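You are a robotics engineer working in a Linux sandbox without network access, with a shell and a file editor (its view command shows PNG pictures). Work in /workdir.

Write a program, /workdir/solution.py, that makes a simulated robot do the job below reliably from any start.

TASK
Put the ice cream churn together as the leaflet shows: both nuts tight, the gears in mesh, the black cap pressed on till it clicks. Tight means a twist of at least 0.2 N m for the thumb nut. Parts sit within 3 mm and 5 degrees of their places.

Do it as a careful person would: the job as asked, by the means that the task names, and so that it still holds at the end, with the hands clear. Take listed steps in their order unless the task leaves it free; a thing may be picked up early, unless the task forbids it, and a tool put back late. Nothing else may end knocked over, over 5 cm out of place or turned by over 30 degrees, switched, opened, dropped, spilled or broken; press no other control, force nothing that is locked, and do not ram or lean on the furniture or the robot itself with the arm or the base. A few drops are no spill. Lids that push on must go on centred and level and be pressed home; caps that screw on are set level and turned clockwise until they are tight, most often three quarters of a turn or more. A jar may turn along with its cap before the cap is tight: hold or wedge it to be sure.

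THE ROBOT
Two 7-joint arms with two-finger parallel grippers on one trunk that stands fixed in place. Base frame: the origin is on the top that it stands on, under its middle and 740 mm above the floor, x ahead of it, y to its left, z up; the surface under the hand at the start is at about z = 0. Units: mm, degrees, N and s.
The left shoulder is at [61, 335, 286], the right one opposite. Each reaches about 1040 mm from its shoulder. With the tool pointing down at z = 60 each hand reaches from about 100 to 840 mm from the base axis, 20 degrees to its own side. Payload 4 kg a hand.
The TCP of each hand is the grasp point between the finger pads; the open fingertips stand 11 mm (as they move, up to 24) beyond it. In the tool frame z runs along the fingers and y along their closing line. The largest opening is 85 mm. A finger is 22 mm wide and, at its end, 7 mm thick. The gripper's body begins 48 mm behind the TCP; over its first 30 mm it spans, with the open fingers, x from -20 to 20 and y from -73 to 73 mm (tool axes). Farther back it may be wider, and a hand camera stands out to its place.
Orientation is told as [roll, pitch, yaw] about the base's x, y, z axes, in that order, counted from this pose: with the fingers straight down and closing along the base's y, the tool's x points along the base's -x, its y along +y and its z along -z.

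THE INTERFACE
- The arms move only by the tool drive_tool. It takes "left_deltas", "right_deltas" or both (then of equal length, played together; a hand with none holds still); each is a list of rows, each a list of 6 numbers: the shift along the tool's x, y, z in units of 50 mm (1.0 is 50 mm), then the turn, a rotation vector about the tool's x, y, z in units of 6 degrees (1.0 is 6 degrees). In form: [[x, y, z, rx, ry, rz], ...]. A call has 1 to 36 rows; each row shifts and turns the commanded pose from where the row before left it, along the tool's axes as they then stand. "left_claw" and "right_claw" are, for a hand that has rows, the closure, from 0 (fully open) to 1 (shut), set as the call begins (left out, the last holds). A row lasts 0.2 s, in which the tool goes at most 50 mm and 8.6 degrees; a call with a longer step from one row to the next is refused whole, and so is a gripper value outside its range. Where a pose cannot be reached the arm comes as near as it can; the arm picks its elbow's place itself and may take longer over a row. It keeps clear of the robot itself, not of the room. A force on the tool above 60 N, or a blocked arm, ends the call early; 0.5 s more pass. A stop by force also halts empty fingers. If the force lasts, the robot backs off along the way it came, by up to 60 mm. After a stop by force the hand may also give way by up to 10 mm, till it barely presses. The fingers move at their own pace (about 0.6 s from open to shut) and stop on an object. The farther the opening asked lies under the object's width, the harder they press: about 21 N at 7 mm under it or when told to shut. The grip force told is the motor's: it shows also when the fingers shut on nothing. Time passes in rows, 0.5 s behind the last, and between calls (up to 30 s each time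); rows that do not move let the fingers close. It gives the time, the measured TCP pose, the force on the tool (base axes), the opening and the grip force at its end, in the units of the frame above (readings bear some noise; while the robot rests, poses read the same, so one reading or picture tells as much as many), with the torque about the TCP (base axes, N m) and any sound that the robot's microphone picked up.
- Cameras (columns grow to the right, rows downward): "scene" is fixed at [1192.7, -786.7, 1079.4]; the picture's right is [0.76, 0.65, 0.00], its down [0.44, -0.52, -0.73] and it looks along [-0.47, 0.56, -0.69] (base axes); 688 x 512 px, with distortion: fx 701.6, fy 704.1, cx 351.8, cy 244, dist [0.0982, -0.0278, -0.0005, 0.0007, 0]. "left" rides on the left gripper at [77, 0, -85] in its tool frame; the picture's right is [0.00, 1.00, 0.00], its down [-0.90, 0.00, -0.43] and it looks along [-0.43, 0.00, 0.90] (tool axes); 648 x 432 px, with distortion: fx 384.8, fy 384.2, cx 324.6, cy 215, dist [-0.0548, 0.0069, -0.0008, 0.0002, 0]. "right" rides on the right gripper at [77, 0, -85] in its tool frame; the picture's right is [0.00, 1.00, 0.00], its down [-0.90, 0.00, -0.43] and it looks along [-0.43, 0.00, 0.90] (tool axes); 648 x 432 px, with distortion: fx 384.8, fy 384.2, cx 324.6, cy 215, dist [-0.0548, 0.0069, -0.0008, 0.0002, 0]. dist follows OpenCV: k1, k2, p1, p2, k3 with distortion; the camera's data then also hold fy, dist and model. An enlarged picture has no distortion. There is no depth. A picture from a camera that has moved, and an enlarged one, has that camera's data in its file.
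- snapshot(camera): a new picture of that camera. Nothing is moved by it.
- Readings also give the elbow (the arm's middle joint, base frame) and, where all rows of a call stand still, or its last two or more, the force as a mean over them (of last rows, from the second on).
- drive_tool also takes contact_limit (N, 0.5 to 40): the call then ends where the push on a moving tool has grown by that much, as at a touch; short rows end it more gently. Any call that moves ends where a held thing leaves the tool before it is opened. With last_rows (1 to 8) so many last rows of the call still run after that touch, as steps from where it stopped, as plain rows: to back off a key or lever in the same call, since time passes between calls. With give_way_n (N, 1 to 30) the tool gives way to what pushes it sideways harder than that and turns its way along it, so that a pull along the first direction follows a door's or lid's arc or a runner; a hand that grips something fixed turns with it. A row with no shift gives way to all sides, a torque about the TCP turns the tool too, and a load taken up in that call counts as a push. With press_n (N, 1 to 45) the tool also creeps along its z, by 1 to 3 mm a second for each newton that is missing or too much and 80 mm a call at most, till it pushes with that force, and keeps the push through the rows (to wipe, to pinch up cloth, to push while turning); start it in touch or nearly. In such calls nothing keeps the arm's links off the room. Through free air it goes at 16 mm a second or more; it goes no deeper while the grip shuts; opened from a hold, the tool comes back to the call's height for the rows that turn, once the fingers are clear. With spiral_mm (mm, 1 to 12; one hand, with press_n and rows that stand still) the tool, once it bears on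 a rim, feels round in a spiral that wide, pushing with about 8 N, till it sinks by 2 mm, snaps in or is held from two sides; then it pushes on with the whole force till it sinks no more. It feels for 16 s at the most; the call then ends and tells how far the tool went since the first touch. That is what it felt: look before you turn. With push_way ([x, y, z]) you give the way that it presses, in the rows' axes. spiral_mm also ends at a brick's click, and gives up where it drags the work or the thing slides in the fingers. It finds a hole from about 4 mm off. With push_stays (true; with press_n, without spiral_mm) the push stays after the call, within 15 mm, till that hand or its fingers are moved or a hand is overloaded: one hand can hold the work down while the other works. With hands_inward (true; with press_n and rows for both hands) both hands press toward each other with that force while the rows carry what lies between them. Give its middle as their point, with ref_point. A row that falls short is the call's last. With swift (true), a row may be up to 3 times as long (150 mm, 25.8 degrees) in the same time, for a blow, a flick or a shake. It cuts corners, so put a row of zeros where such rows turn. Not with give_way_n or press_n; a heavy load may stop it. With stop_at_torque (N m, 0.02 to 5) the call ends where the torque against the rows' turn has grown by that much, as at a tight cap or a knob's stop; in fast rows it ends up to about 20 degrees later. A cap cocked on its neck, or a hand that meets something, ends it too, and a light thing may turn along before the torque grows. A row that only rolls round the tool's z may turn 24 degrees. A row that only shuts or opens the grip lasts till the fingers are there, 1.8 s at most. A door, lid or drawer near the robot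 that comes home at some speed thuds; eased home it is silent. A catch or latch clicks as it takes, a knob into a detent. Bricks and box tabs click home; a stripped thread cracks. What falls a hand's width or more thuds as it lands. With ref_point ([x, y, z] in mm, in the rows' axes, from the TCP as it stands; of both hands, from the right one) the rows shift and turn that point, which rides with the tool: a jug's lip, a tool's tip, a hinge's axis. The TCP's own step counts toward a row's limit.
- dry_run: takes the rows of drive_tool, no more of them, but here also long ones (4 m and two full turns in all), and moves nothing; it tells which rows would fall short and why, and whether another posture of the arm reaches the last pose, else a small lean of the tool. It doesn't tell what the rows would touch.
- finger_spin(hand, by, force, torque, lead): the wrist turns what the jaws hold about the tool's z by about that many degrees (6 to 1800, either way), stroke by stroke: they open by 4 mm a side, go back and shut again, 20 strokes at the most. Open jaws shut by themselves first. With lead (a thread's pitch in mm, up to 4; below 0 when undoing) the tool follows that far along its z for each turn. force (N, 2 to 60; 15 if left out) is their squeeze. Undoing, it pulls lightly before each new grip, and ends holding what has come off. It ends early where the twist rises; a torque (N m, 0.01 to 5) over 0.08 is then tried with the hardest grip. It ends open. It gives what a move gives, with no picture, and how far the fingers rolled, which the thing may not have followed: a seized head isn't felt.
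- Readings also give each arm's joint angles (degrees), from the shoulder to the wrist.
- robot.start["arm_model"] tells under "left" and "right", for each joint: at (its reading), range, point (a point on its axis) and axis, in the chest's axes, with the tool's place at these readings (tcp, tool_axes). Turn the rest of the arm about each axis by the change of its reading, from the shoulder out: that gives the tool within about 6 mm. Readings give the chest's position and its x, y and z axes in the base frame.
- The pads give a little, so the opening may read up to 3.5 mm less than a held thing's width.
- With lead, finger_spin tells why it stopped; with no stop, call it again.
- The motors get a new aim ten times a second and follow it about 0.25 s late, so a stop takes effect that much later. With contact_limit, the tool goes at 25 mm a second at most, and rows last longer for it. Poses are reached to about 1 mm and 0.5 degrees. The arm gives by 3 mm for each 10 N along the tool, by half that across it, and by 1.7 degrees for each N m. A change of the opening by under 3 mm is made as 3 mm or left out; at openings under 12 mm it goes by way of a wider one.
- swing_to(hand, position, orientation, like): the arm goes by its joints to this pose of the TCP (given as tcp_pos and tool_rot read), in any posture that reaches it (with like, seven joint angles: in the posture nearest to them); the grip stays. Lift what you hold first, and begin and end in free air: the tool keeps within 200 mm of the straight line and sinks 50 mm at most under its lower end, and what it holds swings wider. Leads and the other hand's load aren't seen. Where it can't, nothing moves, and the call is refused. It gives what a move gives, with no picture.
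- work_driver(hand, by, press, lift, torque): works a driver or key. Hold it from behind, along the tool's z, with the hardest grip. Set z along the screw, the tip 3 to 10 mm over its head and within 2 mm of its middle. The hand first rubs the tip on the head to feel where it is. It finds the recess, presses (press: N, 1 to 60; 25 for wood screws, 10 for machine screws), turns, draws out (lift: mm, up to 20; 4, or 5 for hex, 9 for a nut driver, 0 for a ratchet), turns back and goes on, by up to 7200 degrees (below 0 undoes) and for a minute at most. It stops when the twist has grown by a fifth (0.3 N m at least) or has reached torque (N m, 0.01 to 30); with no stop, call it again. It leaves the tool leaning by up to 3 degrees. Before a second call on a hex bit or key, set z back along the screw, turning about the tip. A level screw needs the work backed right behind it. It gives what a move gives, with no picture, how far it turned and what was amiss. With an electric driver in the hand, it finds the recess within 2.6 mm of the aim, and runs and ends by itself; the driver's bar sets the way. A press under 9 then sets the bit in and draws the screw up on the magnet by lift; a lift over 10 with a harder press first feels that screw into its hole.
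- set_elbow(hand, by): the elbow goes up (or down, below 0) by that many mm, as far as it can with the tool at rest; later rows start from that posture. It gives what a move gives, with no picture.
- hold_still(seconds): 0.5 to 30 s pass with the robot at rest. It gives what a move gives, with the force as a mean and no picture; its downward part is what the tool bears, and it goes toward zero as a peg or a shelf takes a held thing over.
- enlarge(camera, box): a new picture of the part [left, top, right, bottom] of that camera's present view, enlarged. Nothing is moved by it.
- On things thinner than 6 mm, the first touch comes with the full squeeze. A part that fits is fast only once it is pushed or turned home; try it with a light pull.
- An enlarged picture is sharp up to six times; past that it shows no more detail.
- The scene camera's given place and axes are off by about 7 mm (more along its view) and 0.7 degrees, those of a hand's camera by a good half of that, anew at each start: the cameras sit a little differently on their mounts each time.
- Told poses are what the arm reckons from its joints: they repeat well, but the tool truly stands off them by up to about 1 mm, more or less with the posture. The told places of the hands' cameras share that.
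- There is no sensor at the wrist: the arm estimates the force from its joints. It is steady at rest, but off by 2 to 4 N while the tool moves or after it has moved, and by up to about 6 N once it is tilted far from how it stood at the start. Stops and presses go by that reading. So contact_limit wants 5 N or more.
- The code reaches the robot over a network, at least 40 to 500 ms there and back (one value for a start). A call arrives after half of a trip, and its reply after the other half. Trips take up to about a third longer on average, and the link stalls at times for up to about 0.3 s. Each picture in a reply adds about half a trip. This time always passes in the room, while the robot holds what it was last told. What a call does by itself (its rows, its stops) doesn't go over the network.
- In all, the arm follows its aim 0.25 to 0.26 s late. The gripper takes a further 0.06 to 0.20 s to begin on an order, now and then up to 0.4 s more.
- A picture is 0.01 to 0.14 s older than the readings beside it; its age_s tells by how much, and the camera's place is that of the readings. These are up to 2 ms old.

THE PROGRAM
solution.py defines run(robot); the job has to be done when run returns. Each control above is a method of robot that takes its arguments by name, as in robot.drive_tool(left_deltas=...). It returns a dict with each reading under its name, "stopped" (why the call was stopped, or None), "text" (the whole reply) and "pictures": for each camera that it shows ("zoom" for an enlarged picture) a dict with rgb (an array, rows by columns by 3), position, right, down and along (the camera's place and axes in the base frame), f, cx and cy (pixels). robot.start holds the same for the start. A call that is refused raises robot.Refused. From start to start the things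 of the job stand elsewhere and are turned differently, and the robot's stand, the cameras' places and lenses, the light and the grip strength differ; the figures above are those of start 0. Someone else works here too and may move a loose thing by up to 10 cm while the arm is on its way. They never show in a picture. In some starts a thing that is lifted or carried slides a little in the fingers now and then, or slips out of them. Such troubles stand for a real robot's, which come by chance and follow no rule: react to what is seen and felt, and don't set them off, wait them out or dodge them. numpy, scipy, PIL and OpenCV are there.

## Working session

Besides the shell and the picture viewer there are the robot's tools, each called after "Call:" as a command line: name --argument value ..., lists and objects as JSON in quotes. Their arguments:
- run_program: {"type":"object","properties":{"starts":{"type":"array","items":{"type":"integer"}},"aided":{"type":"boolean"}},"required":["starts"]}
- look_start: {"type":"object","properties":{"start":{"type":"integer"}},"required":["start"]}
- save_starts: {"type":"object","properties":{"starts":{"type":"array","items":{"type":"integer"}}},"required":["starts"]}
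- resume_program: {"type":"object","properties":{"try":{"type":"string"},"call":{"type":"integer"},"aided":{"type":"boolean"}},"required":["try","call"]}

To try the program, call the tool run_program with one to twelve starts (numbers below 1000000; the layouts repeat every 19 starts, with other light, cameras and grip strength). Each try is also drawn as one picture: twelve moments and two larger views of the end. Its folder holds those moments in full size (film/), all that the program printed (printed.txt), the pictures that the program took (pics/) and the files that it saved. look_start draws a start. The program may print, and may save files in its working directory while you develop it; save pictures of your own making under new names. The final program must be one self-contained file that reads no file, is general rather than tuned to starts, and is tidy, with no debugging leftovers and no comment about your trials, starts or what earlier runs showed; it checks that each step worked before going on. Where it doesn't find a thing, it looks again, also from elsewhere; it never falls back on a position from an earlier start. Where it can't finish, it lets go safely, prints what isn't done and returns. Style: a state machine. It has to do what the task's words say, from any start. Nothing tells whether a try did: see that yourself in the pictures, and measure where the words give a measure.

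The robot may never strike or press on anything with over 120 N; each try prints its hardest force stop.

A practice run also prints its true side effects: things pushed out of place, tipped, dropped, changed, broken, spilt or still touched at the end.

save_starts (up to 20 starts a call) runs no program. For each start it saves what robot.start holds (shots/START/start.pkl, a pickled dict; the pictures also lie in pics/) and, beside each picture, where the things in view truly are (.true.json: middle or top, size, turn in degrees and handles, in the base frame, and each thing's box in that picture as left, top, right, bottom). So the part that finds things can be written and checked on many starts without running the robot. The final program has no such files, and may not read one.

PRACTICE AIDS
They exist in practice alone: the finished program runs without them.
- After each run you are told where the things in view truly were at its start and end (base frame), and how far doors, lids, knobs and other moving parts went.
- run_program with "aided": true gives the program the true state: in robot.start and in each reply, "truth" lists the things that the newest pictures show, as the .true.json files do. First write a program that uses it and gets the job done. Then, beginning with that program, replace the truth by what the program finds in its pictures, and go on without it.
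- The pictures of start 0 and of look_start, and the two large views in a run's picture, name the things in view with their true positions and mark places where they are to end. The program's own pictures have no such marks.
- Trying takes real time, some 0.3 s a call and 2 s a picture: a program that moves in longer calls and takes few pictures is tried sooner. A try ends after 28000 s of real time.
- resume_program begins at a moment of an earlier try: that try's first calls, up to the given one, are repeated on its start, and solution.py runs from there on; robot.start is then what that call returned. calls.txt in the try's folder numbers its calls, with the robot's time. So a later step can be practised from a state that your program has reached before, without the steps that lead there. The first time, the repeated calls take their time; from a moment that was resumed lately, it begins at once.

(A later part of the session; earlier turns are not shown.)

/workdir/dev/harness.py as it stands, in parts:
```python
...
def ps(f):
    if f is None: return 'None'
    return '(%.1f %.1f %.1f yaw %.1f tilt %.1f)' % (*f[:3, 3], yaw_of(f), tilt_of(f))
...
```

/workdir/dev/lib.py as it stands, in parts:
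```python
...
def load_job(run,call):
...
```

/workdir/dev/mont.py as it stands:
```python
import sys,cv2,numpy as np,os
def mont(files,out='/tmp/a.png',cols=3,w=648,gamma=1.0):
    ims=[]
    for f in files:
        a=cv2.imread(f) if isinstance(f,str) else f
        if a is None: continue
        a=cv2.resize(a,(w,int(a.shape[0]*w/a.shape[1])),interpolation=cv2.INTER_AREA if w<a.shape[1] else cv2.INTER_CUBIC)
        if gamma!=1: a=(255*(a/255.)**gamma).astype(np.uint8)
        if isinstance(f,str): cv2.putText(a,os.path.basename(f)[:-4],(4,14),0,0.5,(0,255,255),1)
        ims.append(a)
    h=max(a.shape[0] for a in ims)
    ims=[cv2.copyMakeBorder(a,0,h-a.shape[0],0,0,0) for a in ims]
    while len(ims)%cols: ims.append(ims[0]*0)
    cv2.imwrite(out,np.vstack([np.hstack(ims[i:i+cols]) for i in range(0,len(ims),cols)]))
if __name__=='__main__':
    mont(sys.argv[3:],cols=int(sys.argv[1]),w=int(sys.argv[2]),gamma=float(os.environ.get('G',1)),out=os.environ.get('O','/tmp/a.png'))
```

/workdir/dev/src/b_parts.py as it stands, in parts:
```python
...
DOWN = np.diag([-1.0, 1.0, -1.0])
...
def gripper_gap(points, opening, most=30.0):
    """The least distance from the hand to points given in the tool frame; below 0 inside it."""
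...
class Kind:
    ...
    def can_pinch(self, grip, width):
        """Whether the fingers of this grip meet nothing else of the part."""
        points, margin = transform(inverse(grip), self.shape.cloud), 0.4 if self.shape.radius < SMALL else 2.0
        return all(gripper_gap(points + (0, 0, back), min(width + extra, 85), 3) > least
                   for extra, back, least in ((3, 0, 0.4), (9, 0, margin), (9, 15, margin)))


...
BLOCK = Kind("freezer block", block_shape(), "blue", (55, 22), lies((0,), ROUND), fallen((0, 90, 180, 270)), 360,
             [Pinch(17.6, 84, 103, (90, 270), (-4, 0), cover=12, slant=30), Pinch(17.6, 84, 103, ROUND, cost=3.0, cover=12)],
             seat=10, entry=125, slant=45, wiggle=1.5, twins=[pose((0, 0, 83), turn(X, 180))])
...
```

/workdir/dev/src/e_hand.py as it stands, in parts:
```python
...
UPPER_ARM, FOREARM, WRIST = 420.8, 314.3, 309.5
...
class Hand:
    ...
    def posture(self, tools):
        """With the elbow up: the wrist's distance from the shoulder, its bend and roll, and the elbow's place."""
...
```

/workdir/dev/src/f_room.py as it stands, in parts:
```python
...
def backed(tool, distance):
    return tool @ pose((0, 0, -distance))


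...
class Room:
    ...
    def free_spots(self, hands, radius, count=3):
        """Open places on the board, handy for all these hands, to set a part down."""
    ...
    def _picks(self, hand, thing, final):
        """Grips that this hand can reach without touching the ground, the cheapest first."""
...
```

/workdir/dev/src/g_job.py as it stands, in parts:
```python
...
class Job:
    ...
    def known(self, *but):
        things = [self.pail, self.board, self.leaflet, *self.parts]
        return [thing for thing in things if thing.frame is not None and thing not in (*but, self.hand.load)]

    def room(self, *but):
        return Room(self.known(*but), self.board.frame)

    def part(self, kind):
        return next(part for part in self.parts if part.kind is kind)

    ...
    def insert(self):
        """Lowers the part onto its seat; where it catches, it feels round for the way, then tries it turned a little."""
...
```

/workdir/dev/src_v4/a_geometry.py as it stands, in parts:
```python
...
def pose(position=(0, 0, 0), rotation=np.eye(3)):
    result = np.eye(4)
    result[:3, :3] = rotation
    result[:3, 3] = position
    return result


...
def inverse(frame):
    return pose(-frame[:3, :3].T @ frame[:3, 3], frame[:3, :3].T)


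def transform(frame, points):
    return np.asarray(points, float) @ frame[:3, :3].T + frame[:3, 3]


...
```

```bash
cd /workdir/dev; grep -A3 "^\[41[3-7] " ../runs/013_start104/log.txt | grep drive_tool | cut -c1-700; cat > t3.py <<'EOF'
import sys; sys.path.insert(0,'/workdir/dev')
from lib import *
def tool(p,r): return pose(p,Rotation.from_euler('xyz',r,degrees=True).as_matrix()@DOWN)
job=load_job('013:104',416); p=job.plan; h=p.hand
T=tool([377.4,-128.7,85.6],[-8.5,-25.8,-146.1])
print('planned',backed(p.thing.frame@p.grip,45)[:3,3],(p.thing.frame@p.grip)[:3,3])
for t in job.known(p.thing):
    c=transform(inverse(T),transform(t.frame,t.shape.cloud)); g=gripper_gap(c,47,60)
    if g<60:
        i=min(range(0,len(c),3),key=lambda i:gripper_gap(c[i:i+1],47,61)); print(t.kind.name,g,c[i],transform(T,c[i]))
print(h.posture(T))
for name,T in (('102',tool([314.3,-127.9,269.7],[42.9,-31.9,-27.9])),('104',tool([319.9,-155.7,142.4],[1.2,44.9,-148.2]))):
    print(name,'wrist',backed(T,WRIST)[:3,3],job.hands[0].posture(T))
job=load_job('013:106',209); part=[q for q in job.parts if q.kind is BLOCK and not q.home][0]; print(ps(part.frame),part.frame[:3,:3])
for h in job.hands:
    r=job.room(part); P=list(r._picks(h,part,False)); print(h.side,len(P),[ (round(c,1),BLOCK.can_pinch(g,w)) for c,g,w in P[:10]], sum(BLOCK.can_pinch(g,w) for c,g,w in P[:400]), r.free_spots((h,h),part.shape.radius))
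EOF
OMP_NUM_THREADS=1 python3 t3.py
```

```text
[413 1311s r3009 c253]     drive_tool {'right_deltas': 9, 'right_claw': 0.45} [371.0, -133.4, 171.9] [-7.8, -30.1, -146.3] [0.5, -0.5, -0.2] 47.1 j [86.4, 4.1]  
[415 1314s r3017 c253]     drive_tool {'right_deltas': 7} [377.4, -129.0, 86.3] [-8.3, -26.4, -146.1] [3.6, 1.5, 18.1] 47.1 j [71.2, 5.7]  
[417 1317s r3026 c254]     drive_tool {'right_deltas': 15, 'contact_limit': 6.0} [377.4, -128.7, 85.6] [-8.5, -25.8, -146.1] [-0.7, -0.4, -0.5] 47.1 j [70.5, 5.9] stopped in row 3 (right hand): the force on the tool changed by as much as was asked; the commanded pose now lies on the row's line, as far along as the tool got 
[418 1319s r3031 c254]     drive_tool {'right_deltas': 8} [397.7, -123.2, 125.3] [-8.3, -26.1, -146.2] [0.9, -0.5, -0.4] 47.1 j [78.7, 5.5]  
loaded 416 grasp
planned [ 369.54 -133.92   77.96] [ 347.58 -140.82   39.29]
pail 15.174414410530105 [ 90.77 -32.29 -82.69] [465.5  -45.74 124.03]
canister 53.60313586753388 [ 139.97  -44.7  -117.91] [511.57  -6.28 135.62]
freezer block 33.02789749926297 [123.75 -29.99 -76.53] [488.58 -31.88 103.87]
freezer block 43.49183295995547 [118.65 -50.84 -69.84] [471.45 -17.36 102.91]
lid 50.699869276613576 [ 136.12  -45.22 -120.72] [509.67  -7.43 139.86]
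bridge 17.410980353270702 [  71.25  -34.41 -112.82] [463.11 -50.19 159.62]
thumb nut 19.332644501039322 [  60.08  -47.39 -134.88] [458.   -42.09 185.85]
(array(521.58), np.float64(71.11662147764885), np.float64(7.312860999576975), array([ 318.94, -196.11,  585.18]))
102 wrist [ 109.83 -258.03  462.18] (array(621.), np.float64(96.32425714517503), np.float64(-103.50784658662214), array([ 85.51,  33.28, 577.63]))
104 wrist [ 130.85 -265.29  361.58] (array(609.46), np.float64(81.40016929693545), np.float64(130.02334853105154), array([100.07,  -3.27, 532.41]))
loaded 209 drag
(485.4 -240.5 24.2 yaw 13.3 tilt 89.7) [[ 0.06 -0.99 -0.16]
 [ 0.01 -0.16  0.99]
 [-1.   -0.06  0.  ]]
left 384 [(np.float64(3.3), False), (np.float64(3.3), False), (np.float64(3.3), False), (np.float64(3.4), False), (np.float64(3.4), False), (np.float64(3.4), False), (np.float64(3.4), False), (np.float64(3.5), False), (np.float64(3.5), False), (np.float64(3.6), False)] 65 [array([ 470.73, -235.09,   11.  ]), array([ 510.97, -294.93,   11.  ]), array([ 550.73, -234.77,   11.  ])]
right 547 [(np.float64(3.2), False), (np.float64(3.2), False), (np.float64(3.2), False), (np.float64(3.2), False), (np.float64(3.2), False), (np.float64(3.2), False), (np.float64(3.2), False), (np.float64(3.3), False), (np.float64(3.3), False), (np.float64(3.3), False)] 46 [array([ 510.97, -294.93,   11.  ]), array([ 570.81, -254.69,   11.  ]), array([ 471.21, -355.09,   11.  ])]
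```

```bash
cd /workdir/dev; wc -l src/*.py; cat build.sh; cat dev.json; cat src/a_geometry.py src/b_parts.py
```

```text
   237 src/a_geometry.py
   295 src/b_parts.py
   267 src/c_vision.py
   164 src/d_finder.py
   188 src/e_hand.py
   325 src/f_room.py
   649 src/g_job.py
  2125 total
#!/bin/sh
# usage: build.sh extra-files...   (none: the final program)
cd /workdir/dev; cat src/*.py "$@" > ../solution.py
{"max_setbacks":8,"max_time":3600,"go_on":true,"seed":1,"drop":{"canister":[100,15,0.5],"freezer block":[80,25,0.3],"paddle":[140,15,0.6],"lid":[140,20,0.6],"bridge":[140,20,0.6],"thumb nut":[140,10,0.25],"small gear":[140,10,0.3],"crank gear":[140,20,0.6],"black cap":[140,10,0.6]}}
"""Assembles the ice cream churn as its leaflet shows. Units: mm, degrees, N."""
import collections
import functools
import itertools
import math

import cv2
import numpy as np
from scipy.spatial import cKDTree
from scipy.spatial.transform import Rotation

# ---------------------------------------------------------------- geometry

X, Y, Z = np.eye(3)


def unit(v):
    v = np.asarray(v, float)
    return v / max(np.linalg.norm(v), 1e-12)


def turn(axis, degrees):
    return cv2.Rodrigues(unit(axis) * np.radians(degrees))[0]


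def turn_vector(rotation):
    """The rotation vector of a rotation matrix, in degrees."""
    return Rotation.from_matrix(rotation).as_rotvec(degrees=True)


def angle_between(a, b):
    return float(np.degrees(np.arccos(np.clip(unit(a) @ unit(b), -1, 1))))


def turn_onto(a, b):
    """The smallest rotation that takes direction a to direction b."""
    axis = np.cross(a, b)
    if np.linalg.norm(axis) < 1e-9:
        axis = np.cross(a, X if abs(unit(a)[0]) < 0.9 else Y)
    return turn(axis, angle_between(a, b))


def pose(position=(0, 0, 0), rotation=np.eye(3)):
    result = np.eye(4)
    result[:3, :3] = rotation
    result[:3, 3] = position
    return result


def upright(position, yaw=0.0):
    return pose(position, turn(Z, yaw))


def inverse(frame):
    return pose(-frame[:3, :3].T @ frame[:3, 3], frame[:3, :3].T)


def transform(frame, points):
    return np.asarray(points, float) @ frame[:3, :3].T + frame[:3, 3]


def shifted(frame, offset):
    """The frame moved by an offset given in base axes."""
    return pose(frame[:3, 3] + offset, frame[:3, :3])


def spun(frame, degrees):
    """The frame turned about its own z axis."""
    return frame @ upright((0, 0, 0), degrees)


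def yaw_of(frame):
    return float(np.degrees(np.arctan2(frame[1, 0], frame[0, 0])))


def tilt_of(frame):
    return angle_between(frame[:3, 2], Z)


def wrap(degrees, period=360.0):
    return (degrees + period / 2) % period - period / 2


def heading(degrees):
    return np.array([np.cos(np.radians(degrees)), np.sin(np.radians(degrees)), 0.0])


def gap(a, b):
    return float(np.linalg.norm(a[:3, 3] - b[:3, 3]))


def level_gap(a, b):
    return float(np.linalg.norm(a[:2, 3] - b[:2, 3]))


def twist_between(a, b):
    return float(np.linalg.norm(turn_vector(a[:3, :3].T @ b[:3, :3])))


def blend(a, b, share):
    """The pose that lies this share of the straight way from a to b."""
    vector = turn_vector(a[:3, :3].T @ b[:3, :3]) * share
    return pose(a[:3, 3] + (b[:3, 3] - a[:3, 3]) * share, a[:3, :3] @ turn(vector, np.linalg.norm(vector)))


def circle(radius, count, phase=0.0, centre=(0, 0)):
    angles = np.radians(phase) + np.arange(count) * 2 * np.pi / count
    return np.column_stack([np.cos(angles), np.sin(angles)]) * radius + centre


def thinned(points, pitch):
    return points[np.unique(np.floor(points / pitch), axis=0, return_index=True)[1]]


def grid(*spans):
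    """Offsets on a grid; each span is (half width, pitch)."""
    return np.array(list(itertools.product(*(np.arange(-int(half / pitch), int(half / pitch) + 1) * pitch
                                             for half, pitch in spans))), float)


class Shape:
    """A rigid thing as a mesh. It gives the edges that a camera sees and a cloud of surface points."""

    def __init__(self, spacing):
        self.spacing = spacing
        self.vertices, self.faces, self.lines = [], [], []

    def solid(self, vertices, faces, crease=25.0, drawn=True):
        """Adds faces that run anticlockwise seen from outside. Edges bent more than crease show as lines."""
        vertices = np.asarray(vertices, float)
        first = len(self.vertices)
        self.vertices += list(vertices)
        open_sides = {}
        for face in faces:
            corners = vertices[face]
            normal = unit(np.cross(corners - corners[0], np.roll(corners, -1, 0) - corners[0]).sum(0))
            self.faces += [(first + face[0], first + a, first + b) for a, b in zip(face[1:], face[2:])]
            for a, b in zip(face, face[1:] + face[:1]):
                other = open_sides.pop((b, a), None)
                if other is None:
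                    open_sides[a, b] = normal
                elif drawn and other @ normal < 0.99999:
                    self.lines.append((first + a, first + b, normal, other, angle_between(normal, other) > crease))
        return self

    def lathe(self, profile, count=48, centre=(0, 0), **options):
        """A body of revolution; the (radius, z) profile runs outward along the bottom, then up."""
        vertices, rings = [], []
        for radius, z in profile:
            points = circle(radius, count if radius else 1, 0, centre)
            rings.append([len(vertices) + i % len(points) for i in range(count)])
            vertices += [(x, y, z) for x, y in points]
        faces = [list(dict.fromkeys([low[i - 1], low[i], high[i], high[i - 1]]))
                 for low, high in zip(rings, rings[1:]) for i in range(count)]
        return self.solid(vertices, faces, **options)

    def prism(self, outline, bottom, top, strip=False, frame=np.eye(4), **options):
        """An upright prism. Its ends are fans round the middle, or strips for a bent outline."""
        count = len(outline)
        middle = np.mean(outline, 0)
        vertices = [(x, y, z) for z in (bottom, top) for x, y in [*outline, middle]]
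        up = count + 1
        faces = [[i, (i + 1) % count, up + (i + 1) % count, up + i] for i in range(count)]
        if strip:
            ends = [[i, i + 1, count - 2 - i, count - 1 - i] for i in range(count // 2 - 1)]
        else:
            ends = [[i, (i + 1) % count, count] for i in range(count)]
        faces += [end[::-1] for end in ends] + [[up + i for i in end] for end in ends]
        return self.solid(transform(frame, vertices), faces, **options)

    def box(self, low, high, **options):
        outline = [(low[0], low[1]), (high[0], low[1]), (high[0], high[1]), (low[0], high[1])]
        return self.prism(outline, low[2], high[2], **options)

    def mark(self, points, normal, closed=True):
        """A line on a face, such as the rim of a hole."""
        first, count = len(self.vertices), len(points)
        self.vertices += list(np.asarray(points, float))
        normal = unit(normal)
        self.lines += [(first + i, first + (i + 1) % count, normal, normal, True) for i in range(count - 1 + closed)]
        return self

    def hole(self, outline, z, facing=1):
        return self.mark([(x, y, z) for x, y in outline], Z * facing)

    def done(self):
        self.vertices = np.array(self.vertices)
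        self.triangles = self.vertices[np.array(self.faces)]
        following = np.roll(self.triangles, -1, 1)
        self.moments, self.spans = np.cross(self.triangles, following), self.triangles - following
        self.areas = np.linalg.norm(self.moments.sum(1), axis=1) / 2
        self.normals = self.moments.sum(1) / (2 * self.areas[:, None] + 1e-12)
        self.levels = (self.normals * self.triangles[:, 0]).sum(1)
        ends = np.array([line[:2] for line in self.lines])
        lengths = np.linalg.norm(self.vertices[ends[:, 1]] - self.vertices[ends[:, 0]], axis=1)
        counts = np.maximum(1, np.round(lengths / self.spacing)).astype(int)
        index = np.repeat(np.arange(len(ends)), counts)
        self.ends = ends[index]
        self.shares = np.concatenate([(np.arange(n) + 0.5) / n for n in counts])[:, None]
        start, end = self.vertices[self.ends[:, 0]], self.vertices[self.ends[:, 1]]
        self.points = start + (end - start) * self.shares
        self.steps = (end - start) / counts[index, None]
        self.sides = np.array([line[2:4] for line in self.lines])[index].transpose(1, 0, 2).copy()
        self.side_levels = (self.sides * self.points).sum(2)
        self.creased = np.array([line[4] for line in self.lines])[index]
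        self.middle = (self.vertices.min(0) + self.vertices.max(0)) / 2
        self.radius = float(np.linalg.norm(self.vertices - self.middle, axis=1).max())
        self.cloud = np.vstack([self.points[self.creased], self._surface_points(2 * self.spacing)])
        self.sparse = thinned(self.cloud, max(self.radius / 8, 3.0))
        return self

    def _surface_points(self, pitch):
        random = np.random.default_rng(0)
        index = random.choice(len(self.areas), int(4 * self.areas.sum() / pitch ** 2), p=self.areas / self.areas.sum())
        weights = random.dirichlet(np.ones(3), len(index))
        return thinned(np.vstack([self.vertices, np.einsum("nk,nkj->nj", weights, self.triangles[index])]), pitch)

    def contour(self, eye):
        """Indices of the edge points that face an eye given in the shape's own frame."""
        one, other = self.sides @ eye > self.side_levels
        return np.flatnonzero(np.where(self.creased, one | other, one != other))

    def hides(self, eye, rays, lengths, aim, cone):
        """Which rays from an eye meet the shape within their lengths. They all lie within cone (radians)
        of the aim; everything is given in the shape's own frame."""
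        depths = self.levels - self.normals @ eye
        faces = np.flatnonzero(depths < 0)
        skew = np.array([(0, eye[2], -eye[1]), (-eye[2], 0, eye[0]), (eye[1], -eye[0], 0)])
        walls = self.moments[faces] + (self.spans[faces].reshape(-1, 3) @ skew).reshape(-1, 3, 3)
        beside = walls @ aim > cone * np.sqrt(np.einsum("ijk,ijk->ij", walls, walls))
        near = ~(beside[:, 0] | beside[:, 1] | beside[:, 2])
        faces, walls, rays = faces[near], walls[near].astype(np.float32), rays.T.astype(np.float32)
        reached = self.normals[faces].astype(np.float32) @ (rays * lengths.astype(np.float32))
        covered = reached < (depths[faces, None] - 0.03).astype(np.float32)
        for side in range(3):
            covered &= walls[:, side] @ rays <= 0
        return covered.any(0)


# ---------------------------------------------------------------- the gripper and the kit

DOWN = np.diag([-1.0, 1.0, -1.0])
CAMERA_MOUNT = pose((77, 0, -84.7), turn(Y, -25.5) @ turn(Z, 90))
FULL_OPENING = 85.2
BOARD_TOP = 11.0
BOARD_MIDDLE, BOARD_HALF = np.array([0.0, -30.0]), np.array([400.0, 150.0])
SMALL = 40.0  # parts of less than this radius need a close look
STUD_X, PIN_Y = 88.0, 42.3
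PADDLE_HOLDER, PADDLE_LENGTH = (265, 55), 164.6
LEAFLET_FACE = pose((0, -96, 2), turn(X, -30))


def fingertip(opening):
    """How far the fingertips stand beyond the TCP; the linkage moves them out as it shuts."""
    return np.sqrt(57.5 ** 2 - (opening / 2 - 5.7) ** 2) - 33.0


@functools.lru_cache(maxsize=256)
def gripper_boxes(opening):
    """The half of the hand on the tool's +y side as boxes: their frames and half sizes, the finger first."""
    half, tip = opening / 2, fingertip(opening)
    knuckle, heel = np.array([half + 7.5, tip - 44.5]), np.array([half + 25.5, tip - 51.0])
    boxes = []
    for low, high in (((-11, half, tip - 37.4), (11, half + 6.7, tip)),
                      ((-8, half + 6, tip - 42), (8, half + 11.8, tip - 7.5))):
        boxes.append((pose(np.add(low, high) / 2), np.subtract(high, low) / 2))
    for start, end, half_width in ((knuckle, heel, 13.5), (knuckle, (13.2, -77.5), 19.0),
                                   (heel, (np.interp(opening, (0, 45, 85), (55.5, 61.5, 62)),
                                           np.interp(opening, (0, 45, 85), (-63.8, -75, -87.6))), 14.0)):
        along = np.subtract(end, start)
        boxes.append((pose((0, *(start + along / 2)), turn(X, np.degrees(np.arctan2(along[1], along[0])))),
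                      np.array([half_width, np.linalg.norm(along) / 2 + 5.5, 6.5])))
    for low, high in (((-15, 0, -100), (15, 40, -49)), ((-54, 0, -125), (94, 17, -83)),
                      ((-38, 0, -150), (38, 38, -100)), ((-48, 0, -360), (48, 48, -150))):
        boxes.append((pose(np.add(low, high) / 2), np.subtract(high, low) / 2))
    return np.array([box[0] for box in boxes]), np.array([box[1] for box in boxes])


@functools.lru_cache(maxsize=256)
def gripper_corners(opening):
    signs = np.array(list(itertools.product((-1, 1), repeat=3)))
    corners = np.vstack([transform(frame, signs * half) for frame, half in zip(*gripper_boxes(opening))])
    return np.vstack([corners, corners * (1, -1, 1)])


def gripper_gap(points, opening, most=30.0):
    """The least distance from the hand to points given in the tool frame; below 0 inside it."""
    points = np.column_stack([points[:, 0], np.abs(points[:, 1]), points[:, 2]])
    points = points[(np.abs(points[:, 0] - 20) < 74 + most) & (points[:, 1] < 75 + most) & (points[:, 2] < 25 + most)]
    least = most
    for frame, half in zip(*gripper_boxes(round(opening))):
        outside = np.abs((points - frame[:3, 3]) @ frame[:3, :3]) - half
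        outside = outside[np.maximum(np.maximum(outside[:, 0], outside[:, 1]), outside[:, 2]) < least]
        if len(outside):
            distances = np.linalg.norm(np.maximum(outside, 0), axis=1) + np.minimum(outside.max(1), 0)
            least = min(least, float(distances.min()))
    return least


@functools.lru_cache(maxsize=64)
def finger_shape(opening):
    """Both fingers, roughly: what they hide from the hand's camera."""
    shape = Shape(6.0)
    frames, halves = gripper_boxes(opening)
    for side, (frame, half) in itertools.product((0, 180), zip(frames[:5], halves[:5] + 0.4)):
        shape.box(-half, half, frame=upright((0, 0, 0), side) @ frame)
    return shape.done()


def pad_shape(opening):
    """Both finger pads, exactly: the mark by which a hand's camera is calibrated."""
    shape, tip = Shape(1.0), fingertip(opening)
    corner = circle(4.8, 24, 0, (6.12, tip - 4.8))[:7]
    outline = [(-10.92, tip - 37.33), (10.92, tip - 37.33), *corner, *corner[::-1] * (-1, 1)]
    for side in (1, -1):
        shape.prism(outline, opening / 2, opening / 2 + 6.64, frame=pose((0, 0, 0), turn(Z, 90 + 90 * side) @ turn(X, 90)))
        seam = side * (opening / 2 + 1.57)
        shape.mark([(10.92, seam, tip - 37.33), (10.92, seam, tip - 4.8)], X, closed=False)
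    return shape.done()


def toothed(count, flank):
    """A gear's outline with a tooth on its x axis; flank lists (radius, half thickness) from root to tip."""
    tooth = np.array([(r, -half) for r, half in flank] + flank[::-1])
    return np.vstack([tooth @ turn(Z, 360 * k / count)[:2, :2].T for k in range(count)])


def pail_shape():
    shape = Shape(2.5).lathe([(0, 0), (85, 0), (85, 105), (78.8, 105), (76.7, 103), (76.7, 10), (46.9, 10),
                              (46.9, 25.8), (44.6, 25.8), (42.6, 24.1), (42.6, 10), (0, 10)], crease=15)
    for yaw in (0, 90, 180, 270):
        shape.box((46.2, -2.9, 10), (76.7, 2.9, 84.5), frame=upright((0, 0, 0), yaw))
    for side in (1, -1):
        shape.box((78.9, -11.8, 60), (98, 11.8, 149.8), frame=upright((0, 0, 0), 90 - 90 * side))
        shape.lathe([(0, 149.8), (3, 149.8), (3, 166.8), (2, 168), (0, 168)], 16, (side * STUD_X, 0))
    return shape.done()


def board_shape():
    """The board under the pail, with the bridge's rests and the paddle's holder, in the pail's frame."""
    shape = Shape(4.0).box((*(BOARD_MIDDLE - BOARD_HALF), -BOARD_TOP), (*(BOARD_MIDDLE + BOARD_HALF), 0))
    for y in (-75, 15):
        shape.box((133, y - 5, 0), (177, y + 5, 10), drawn=False)
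    shape.lathe([(0, 0), (9, 0), (9, 22), (0, 22)], 16, PADDLE_HOLDER).done()
    rim = np.any(np.abs(shape.cloud[:, :2] - BOARD_MIDDLE) > BOARD_HALF - 0.1, axis=1)
    shape.cloud = shape.cloud[(shape.cloud[:, 2] > 1) | rim]
    return shape


def leaflet_shape():
    shape = Shape(6.0).box((-210, 0, 0), (210, 2, 304), frame=LEAFLET_FACE)
    for x in (-130, 130):
        shape.prism([(-90, 2), (90, 2), (30, 208)], x - 1, x + 1, frame=pose((0, 0, 0), turn(Z, 90) @ turn(X, 90)), drawn=False)
    return shape.box((-210, -94, 0), (210, 96, 2)).done()


def canister_shape():
    return Shape(2.0).lathe([(0, 0), (42, 0), (42, 115), (38.8, 115), (38.8, 5), (11.2, 5), (11.2, 16.5),
                             (7.4, 16.5), (4.3, 13), (4.3, 5), (0, 5)]).done()


def block_shape():
    """A freezer block; its origin lies under the knob and its x axis points away from the canister."""
    outer = [74.8 * heading(angle)[:2] for angle in np.linspace(-41.3, 41.3, 13)]
    inner = [49.1 * heading(angle)[:2] for angle in np.linspace(39.1, -39.1, 13)]
    shape = Shape(2.0).prism(np.array(outer + inner) - (62, 0), 0, 83, strip=True)
    return shape.lathe([(0, 83), (8.8, 83), (8.8, 103), (7.2, 105), (0, 105)], 24).done()


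def paddle_shape():
    shape = Shape(1.2).lathe([(0, 0), (2.5, 0), (4, 2), (4, 144.8), (0, 144.8)], 16)
    shape.prism(circle(2.8 * 2 ** 0.5, 4, 45), 144.8, PADDLE_LENGTH)
    for yaw in (0, 180):
        shape.box((30.5, -2.3, 25), (36.5, 2.3, 95), frame=upright((0, 0, 0), yaw))
        for z in (25, 54.5, 84):
            shape.box((4, -2.3, z), (30.5, 2.3, z + 11), frame=upright((0, 0, 0), yaw))
    return shape.done()


def lid_shape():
    shape = Shape(1.5).lathe([(0, 0), (36, 0), (38, 7), (44, 7), (44, 11), (13, 11), (13, 27), (0, 27)])
    return shape.hole(circle(4.65, 24), 27).done()


def bridge_shape():
    shape = Shape(1.5).box((-102, -14, 0), (102, 14, 10)).box((-13, 14, 0), (13, 56, 10))
    for x, radius in ((-STUD_X, 3.55), (0, 4.8), (STUD_X, 3.55)):
        shape.hole(circle(radius, 20, 0, (x, 0)), 10).hole(circle(radius, 20, 0, (x, 0)), 0, -1)
    return shape.lathe([(0, 10), (4, 10), (4, 28.2), (2.3, 30), (0, 30)], 20, (0, PIN_Y)).done()


def nut_shape():
    shape = Shape(0.8).prism(circle(13, 12), 5, 15, crease=40).hole(circle(3.3, 12), 15)
    return shape.lathe([(0, 0), (7, 0), (7, 5), (0, 5)], 24).hole(circle(4.4, 24), 0, -1).done()


def gear_shape():
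    shape = Shape(0.8).prism(toothed(12, [(9.2, 1.53), (12, 1.23), (14, 0.53)]), 0, 9)
    shape.lathe([(0, 9), (8, 9), (8, 20.5), (7.5, 21), (0, 21)], 24, crease=50)
    return shape.hole(circle(3 * 2 ** 0.5, 4, 45), 21).hole(circle(3 * 2 ** 0.5, 4, 45), 0, -1).done()


def crank_shape():
    shape = Shape(1.5).prism(toothed(30, [(27.3, 1.56), (30, 1.29), (32, 0.55)]), 0, 9)
    shape.hole(circle(4.2, 24), 9).hole(circle(4.2, 24), 0, -1)
    return shape.lathe([(0, 9), (6, 9), (6, 36.8), (4, 40), (0, 40)], 20, (20, 0)).done()


def cap_shape():
    shape = Shape(0.6).lathe([(0, 0), (7.5, 0), (7.5, 14), (4, 17), (0, 17)], 32)
    return shape.hole(circle(4.2, 24), 0, -1).done()


class Pinch:
    """A stretch of a part, from z = low to high, that is this wide along each of the closing yaws.
    The pads have to cover so much of it, and the tool may lean so far from the part's axis."""

    def __init__(self, width, low, high, yaws, centre=(0, 0), radius=0.0, cost=0.0, cover=3.5, slant=180):
        self.width, self.low, self.high, self.cost, self.cover, self.slant = width, low, high, cost, cover, slant
        self.frames = np.array([upright((*centre, 0), yaw - 90) @ upright((0, radius, (low + high) / 2), flip)
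                                for yaw in yaws for flip in ((0, 180) if radius else (0,))])

    def grips(self):
        """The tool's poses in the part's frame, and for each: width, slant from the part's axis,
        how far the pads sit to the side, and a cost that grows as the pads cover less of the stretch."""
        length = self.high - self.low
        stretch, tools, notes = np.linspace(-length, length, 25) / 2, [], []
        for slant in range(max(-self.slant, -165), self.slant + 1, 15):
            rotation = turn(Y, slant) @ DOWN
            for reach, side in itertools.product((-2, 0, 2, 4, 6, 9, 12), (-8, -5, -2.5, 0, 2.5, 5, 8)):
                depth, across = reach - stretch * rotation[2, 2], np.abs(stretch * rotation[2, 0] - side)
                cover = np.count_nonzero((depth > 0.4) & (across < 10.6) & (across - depth < 8.3)) / 25 * length
                if cover >= self.cover:
                    cost = 4 * max(1 - cover / min(length, 16), 0) + 0.12 * abs(side) + 0.15 * max(4 - reach, 0)
                    tools.append(pose(rotation @ (side, 0, reach - fingertip(self.width)), rotation))
                    notes.append((self.width, abs(slant), abs(side), self.cost + cost))
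        return (self.frames[:, None] @ np.array(tools)).reshape(-1, 4, 4), np.tile(notes, (len(self.frames), 1))


def lies(tilts, spins=(0,), step=20):
    """Rotations that tip a part's axis by each tilt toward every side, for each spin about that axis."""
    rotations = []
    for tilt in tilts:
        sides = max(round(360 * np.sin(np.radians(tilt)) / step), 1)
        rotations += [turn(heading(side), tilt) @ turn(Z, spin) for side in np.arange(sides) * 360 / sides for spin in spins]
    return rotations


def spins_of(angles):
    return [upright((0, 0, 0), angle) for angle in angles]


def fallen(spins, tilts=(90, 70, 50, 30)):
    """Rotations that lay a part on its side or lean it on something, with each spin about its axis, pointing every way."""
    return [turn(Z, yaw) @ turn(X, tilt) @ turn(Z, spin) for tilt in tilts for yaw in range(0, 360, 15) for spin in spins]


class Kind:
    """What a part is, how it may lie and be held, and where it goes. Heights count from the pail's foot."""

    def __init__(self, name, shape, tint, spot, usual, unusual=(), period=360, pinches=(), seat=0, entry=0,
                 slant=30, rests=(0,), push=8.0, wiggle=0.0, slack=2.0, play=lies((0,)), plain=0.42, twins=()):
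        self.name, self.shape, self.tint, self.pinches = name, shape, tint, pinches
        self.spot = spot  # the height and the radius of the patch that has its colour
        self.usual, self.unusual = usual, unusual  # the ways in which it may lie
        self.period = period  # the turn about its axis after which it looks the same; 0 if round
        self.seat, self.entry = seat, entry  # its foot when home, and when it first meets what takes it
        self.slant = slant  # how far the tool may lean from its axis while it is put in
        self.rests = rests  # tilts at which it may be set down to be taken anew
        self.push, self.wiggle = push, wiggle  # the force that seats it, and a turn to try where it catches
        self.slack = slack  # how far over its seat it may rest before it is pressed or screwed home
        self.hover = entry - seat + 15  # how far over its seat it is carried
        self.play = play  # turns about its foot that it may have taken on its seat
        self.plain = plain  # the share of its edges that a picture must bear out there
        self.twins = twins  # poses, in its own frame, in which it looks nearly the same

    def grips(self):
        tools, notes = zip(*(pinch.grips() for pinch in self.pinches))
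        return np.concatenate(tools), *np.concatenate(notes).T

    def can_pinch(self, grip, width):
        """Whether the fingers of this grip meet nothing else of the part."""
        points, margin = transform(inverse(grip), self.shape.cloud), 0.4 if self.shape.radius < SMALL else 2.0
        return all(gripper_gap(points + (0, 0, back), min(width + extra, 85), 3) > least
                   for extra, back, least in ((3, 0, 0.4), (9, 0, margin), (9, 15, margin)))


ROUND = range(0, 360, 15)
ANY_TILT = range(0, 181, 20)
CANISTER = Kind("canister", canister_shape(), "dark", (105, 24), lies((0, 12), step=10), fallen((0,)), 0,
                [Pinch(5, 91, 115, range(0, 360, 20), radius=39.6, cover=12)], seat=10, entry=105)
BLOCK = Kind("freezer block", block_shape(), "blue", (55, 22), lies((0,), ROUND), fallen((0, 90, 180, 270)), 360,
             [Pinch(17.6, 84, 103, (90, 270), (-4, 0), cover=12, slant=30), Pinch(17.6, 84, 103, ROUND, cost=3.0, cover=12)],
             seat=10, entry=125, slant=45, wiggle=1.5, twins=[pose((0, 0, 83), turn(X, 180))])
PADDLE = Kind("paddle", paddle_shape(), "cream", (65, 20), lies((0,), range(0, 180, 15)), fallen((0,)), 180,
              [Pinch(5.6, 145, 165, (0, 180)), Pinch(5.6, 145, 165, (90, 270), cost=2.5),
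               Pinch(8, 122, 144, range(0, 360, 30), cost=3.0)], seat=15, entry=125, slant=60,
              play=lies((0, 1.5, 3), step=2), plain=0.3)
LID = Kind("lid", lid_shape(), "white", (10, 35), lies((0, 12), step=10), lies((150, 180)), 0,
           [Pinch(26, 11, 27, ROUND)], seat=118, entry=180, push=15.0, slack=4.0)
BRIDGE = Kind("bridge", bridge_shape(), "red", (15, 28), lies((0,), range(0, 360, 6)), fallen((90, 180, 270), (90,)), 360,
              [Pinch(70, 0, 10, (90, 270), (0, 21)), *(Pinch(28, 0, 10, (90, 270), (x, 0), cost=1.5) for x in (-30, 30))],
              seat=150, entry=180, play=lies((0,), (0, -4, 4)))
NUT = Kind("thumb nut", nut_shape(), "brass", (9, 11), lies(ANY_TILT), (), 30,
           [Pinch(25.1, 5, 15, range(15, 360, 30))], seat=160, entry=168, slant=0, rests=(0, 90, 100), slack=7.0,
           play=lies((0,), (0, 10, 20)), twins=spins_of((10, 20)))
GEAR = Kind("small gear", gear_shape(), "brass", (9, 11), lies(ANY_TILT, (0, 15)), (), 90,
            [Pinch(16, 9, 21, ROUND), Pinch(27.3, 0, 9, range(15, 360, 30), cost=1.0)],
            seat=160, entry=180, slant=15, rests=(0, 15, 30, 115), wiggle=6.0, twins=spins_of((30, 60)))
CRANK = Kind("crank gear", crank_shape(), "grey", (6, 26), lies((0, 16), range(0, 360, 20)),
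             lies((140,), range(0, 360, 30)), 360,
             [Pinch(63.8, 0, 9, range(6, 360, 12)), Pinch(12, 17, 37, ROUND, (20, 0), cost=1.5)],
             seat=160, entry=180, slant=15, wiggle=2.0, twins=spins_of(range(12, 360, 12)))
CAP = Kind("black cap", cap_shape(), "black", (8, 7), lies((0, 20, 45, 70, 90, 110, 135, 160, 180)), (), 0,
           [Pinch(15, 0, 14, ROUND)], seat=170, entry=180, slant=0, rests=(0, 90), push=25.0, slack=8.5,
           twins=[pose((0, 0, z), turn(X, 180)) for z in (14, 17)])
LEAFLET_ORDER = [CANISTER, BLOCK, BLOCK, BLOCK, BLOCK, PADDLE, LID, BRIDGE, NUT, NUT, GEAR, CRANK, CAP]
PAIL = Kind("pail", pail_shape(), "green", (65, 70), lies((0,), range(0, 180, 8)), (), 180,
            twins=spins_of((-8, -4, 4, 8)))
BOARD = Kind("board", board_shape(), None, None, ())
LEAFLET = Kind("leaflet", leaflet_shape(), "paper", None, ())


class Thing:
    """One thing in the room; its frame is None while its place is unknown."""

    def __init__(self, kind, frame=None):
        self.kind, self.shape, self.frame = kind, kind.shape, frame
        self.home = False

    def middle(self):
        return transform(self.frame, self.shape.middle)
```

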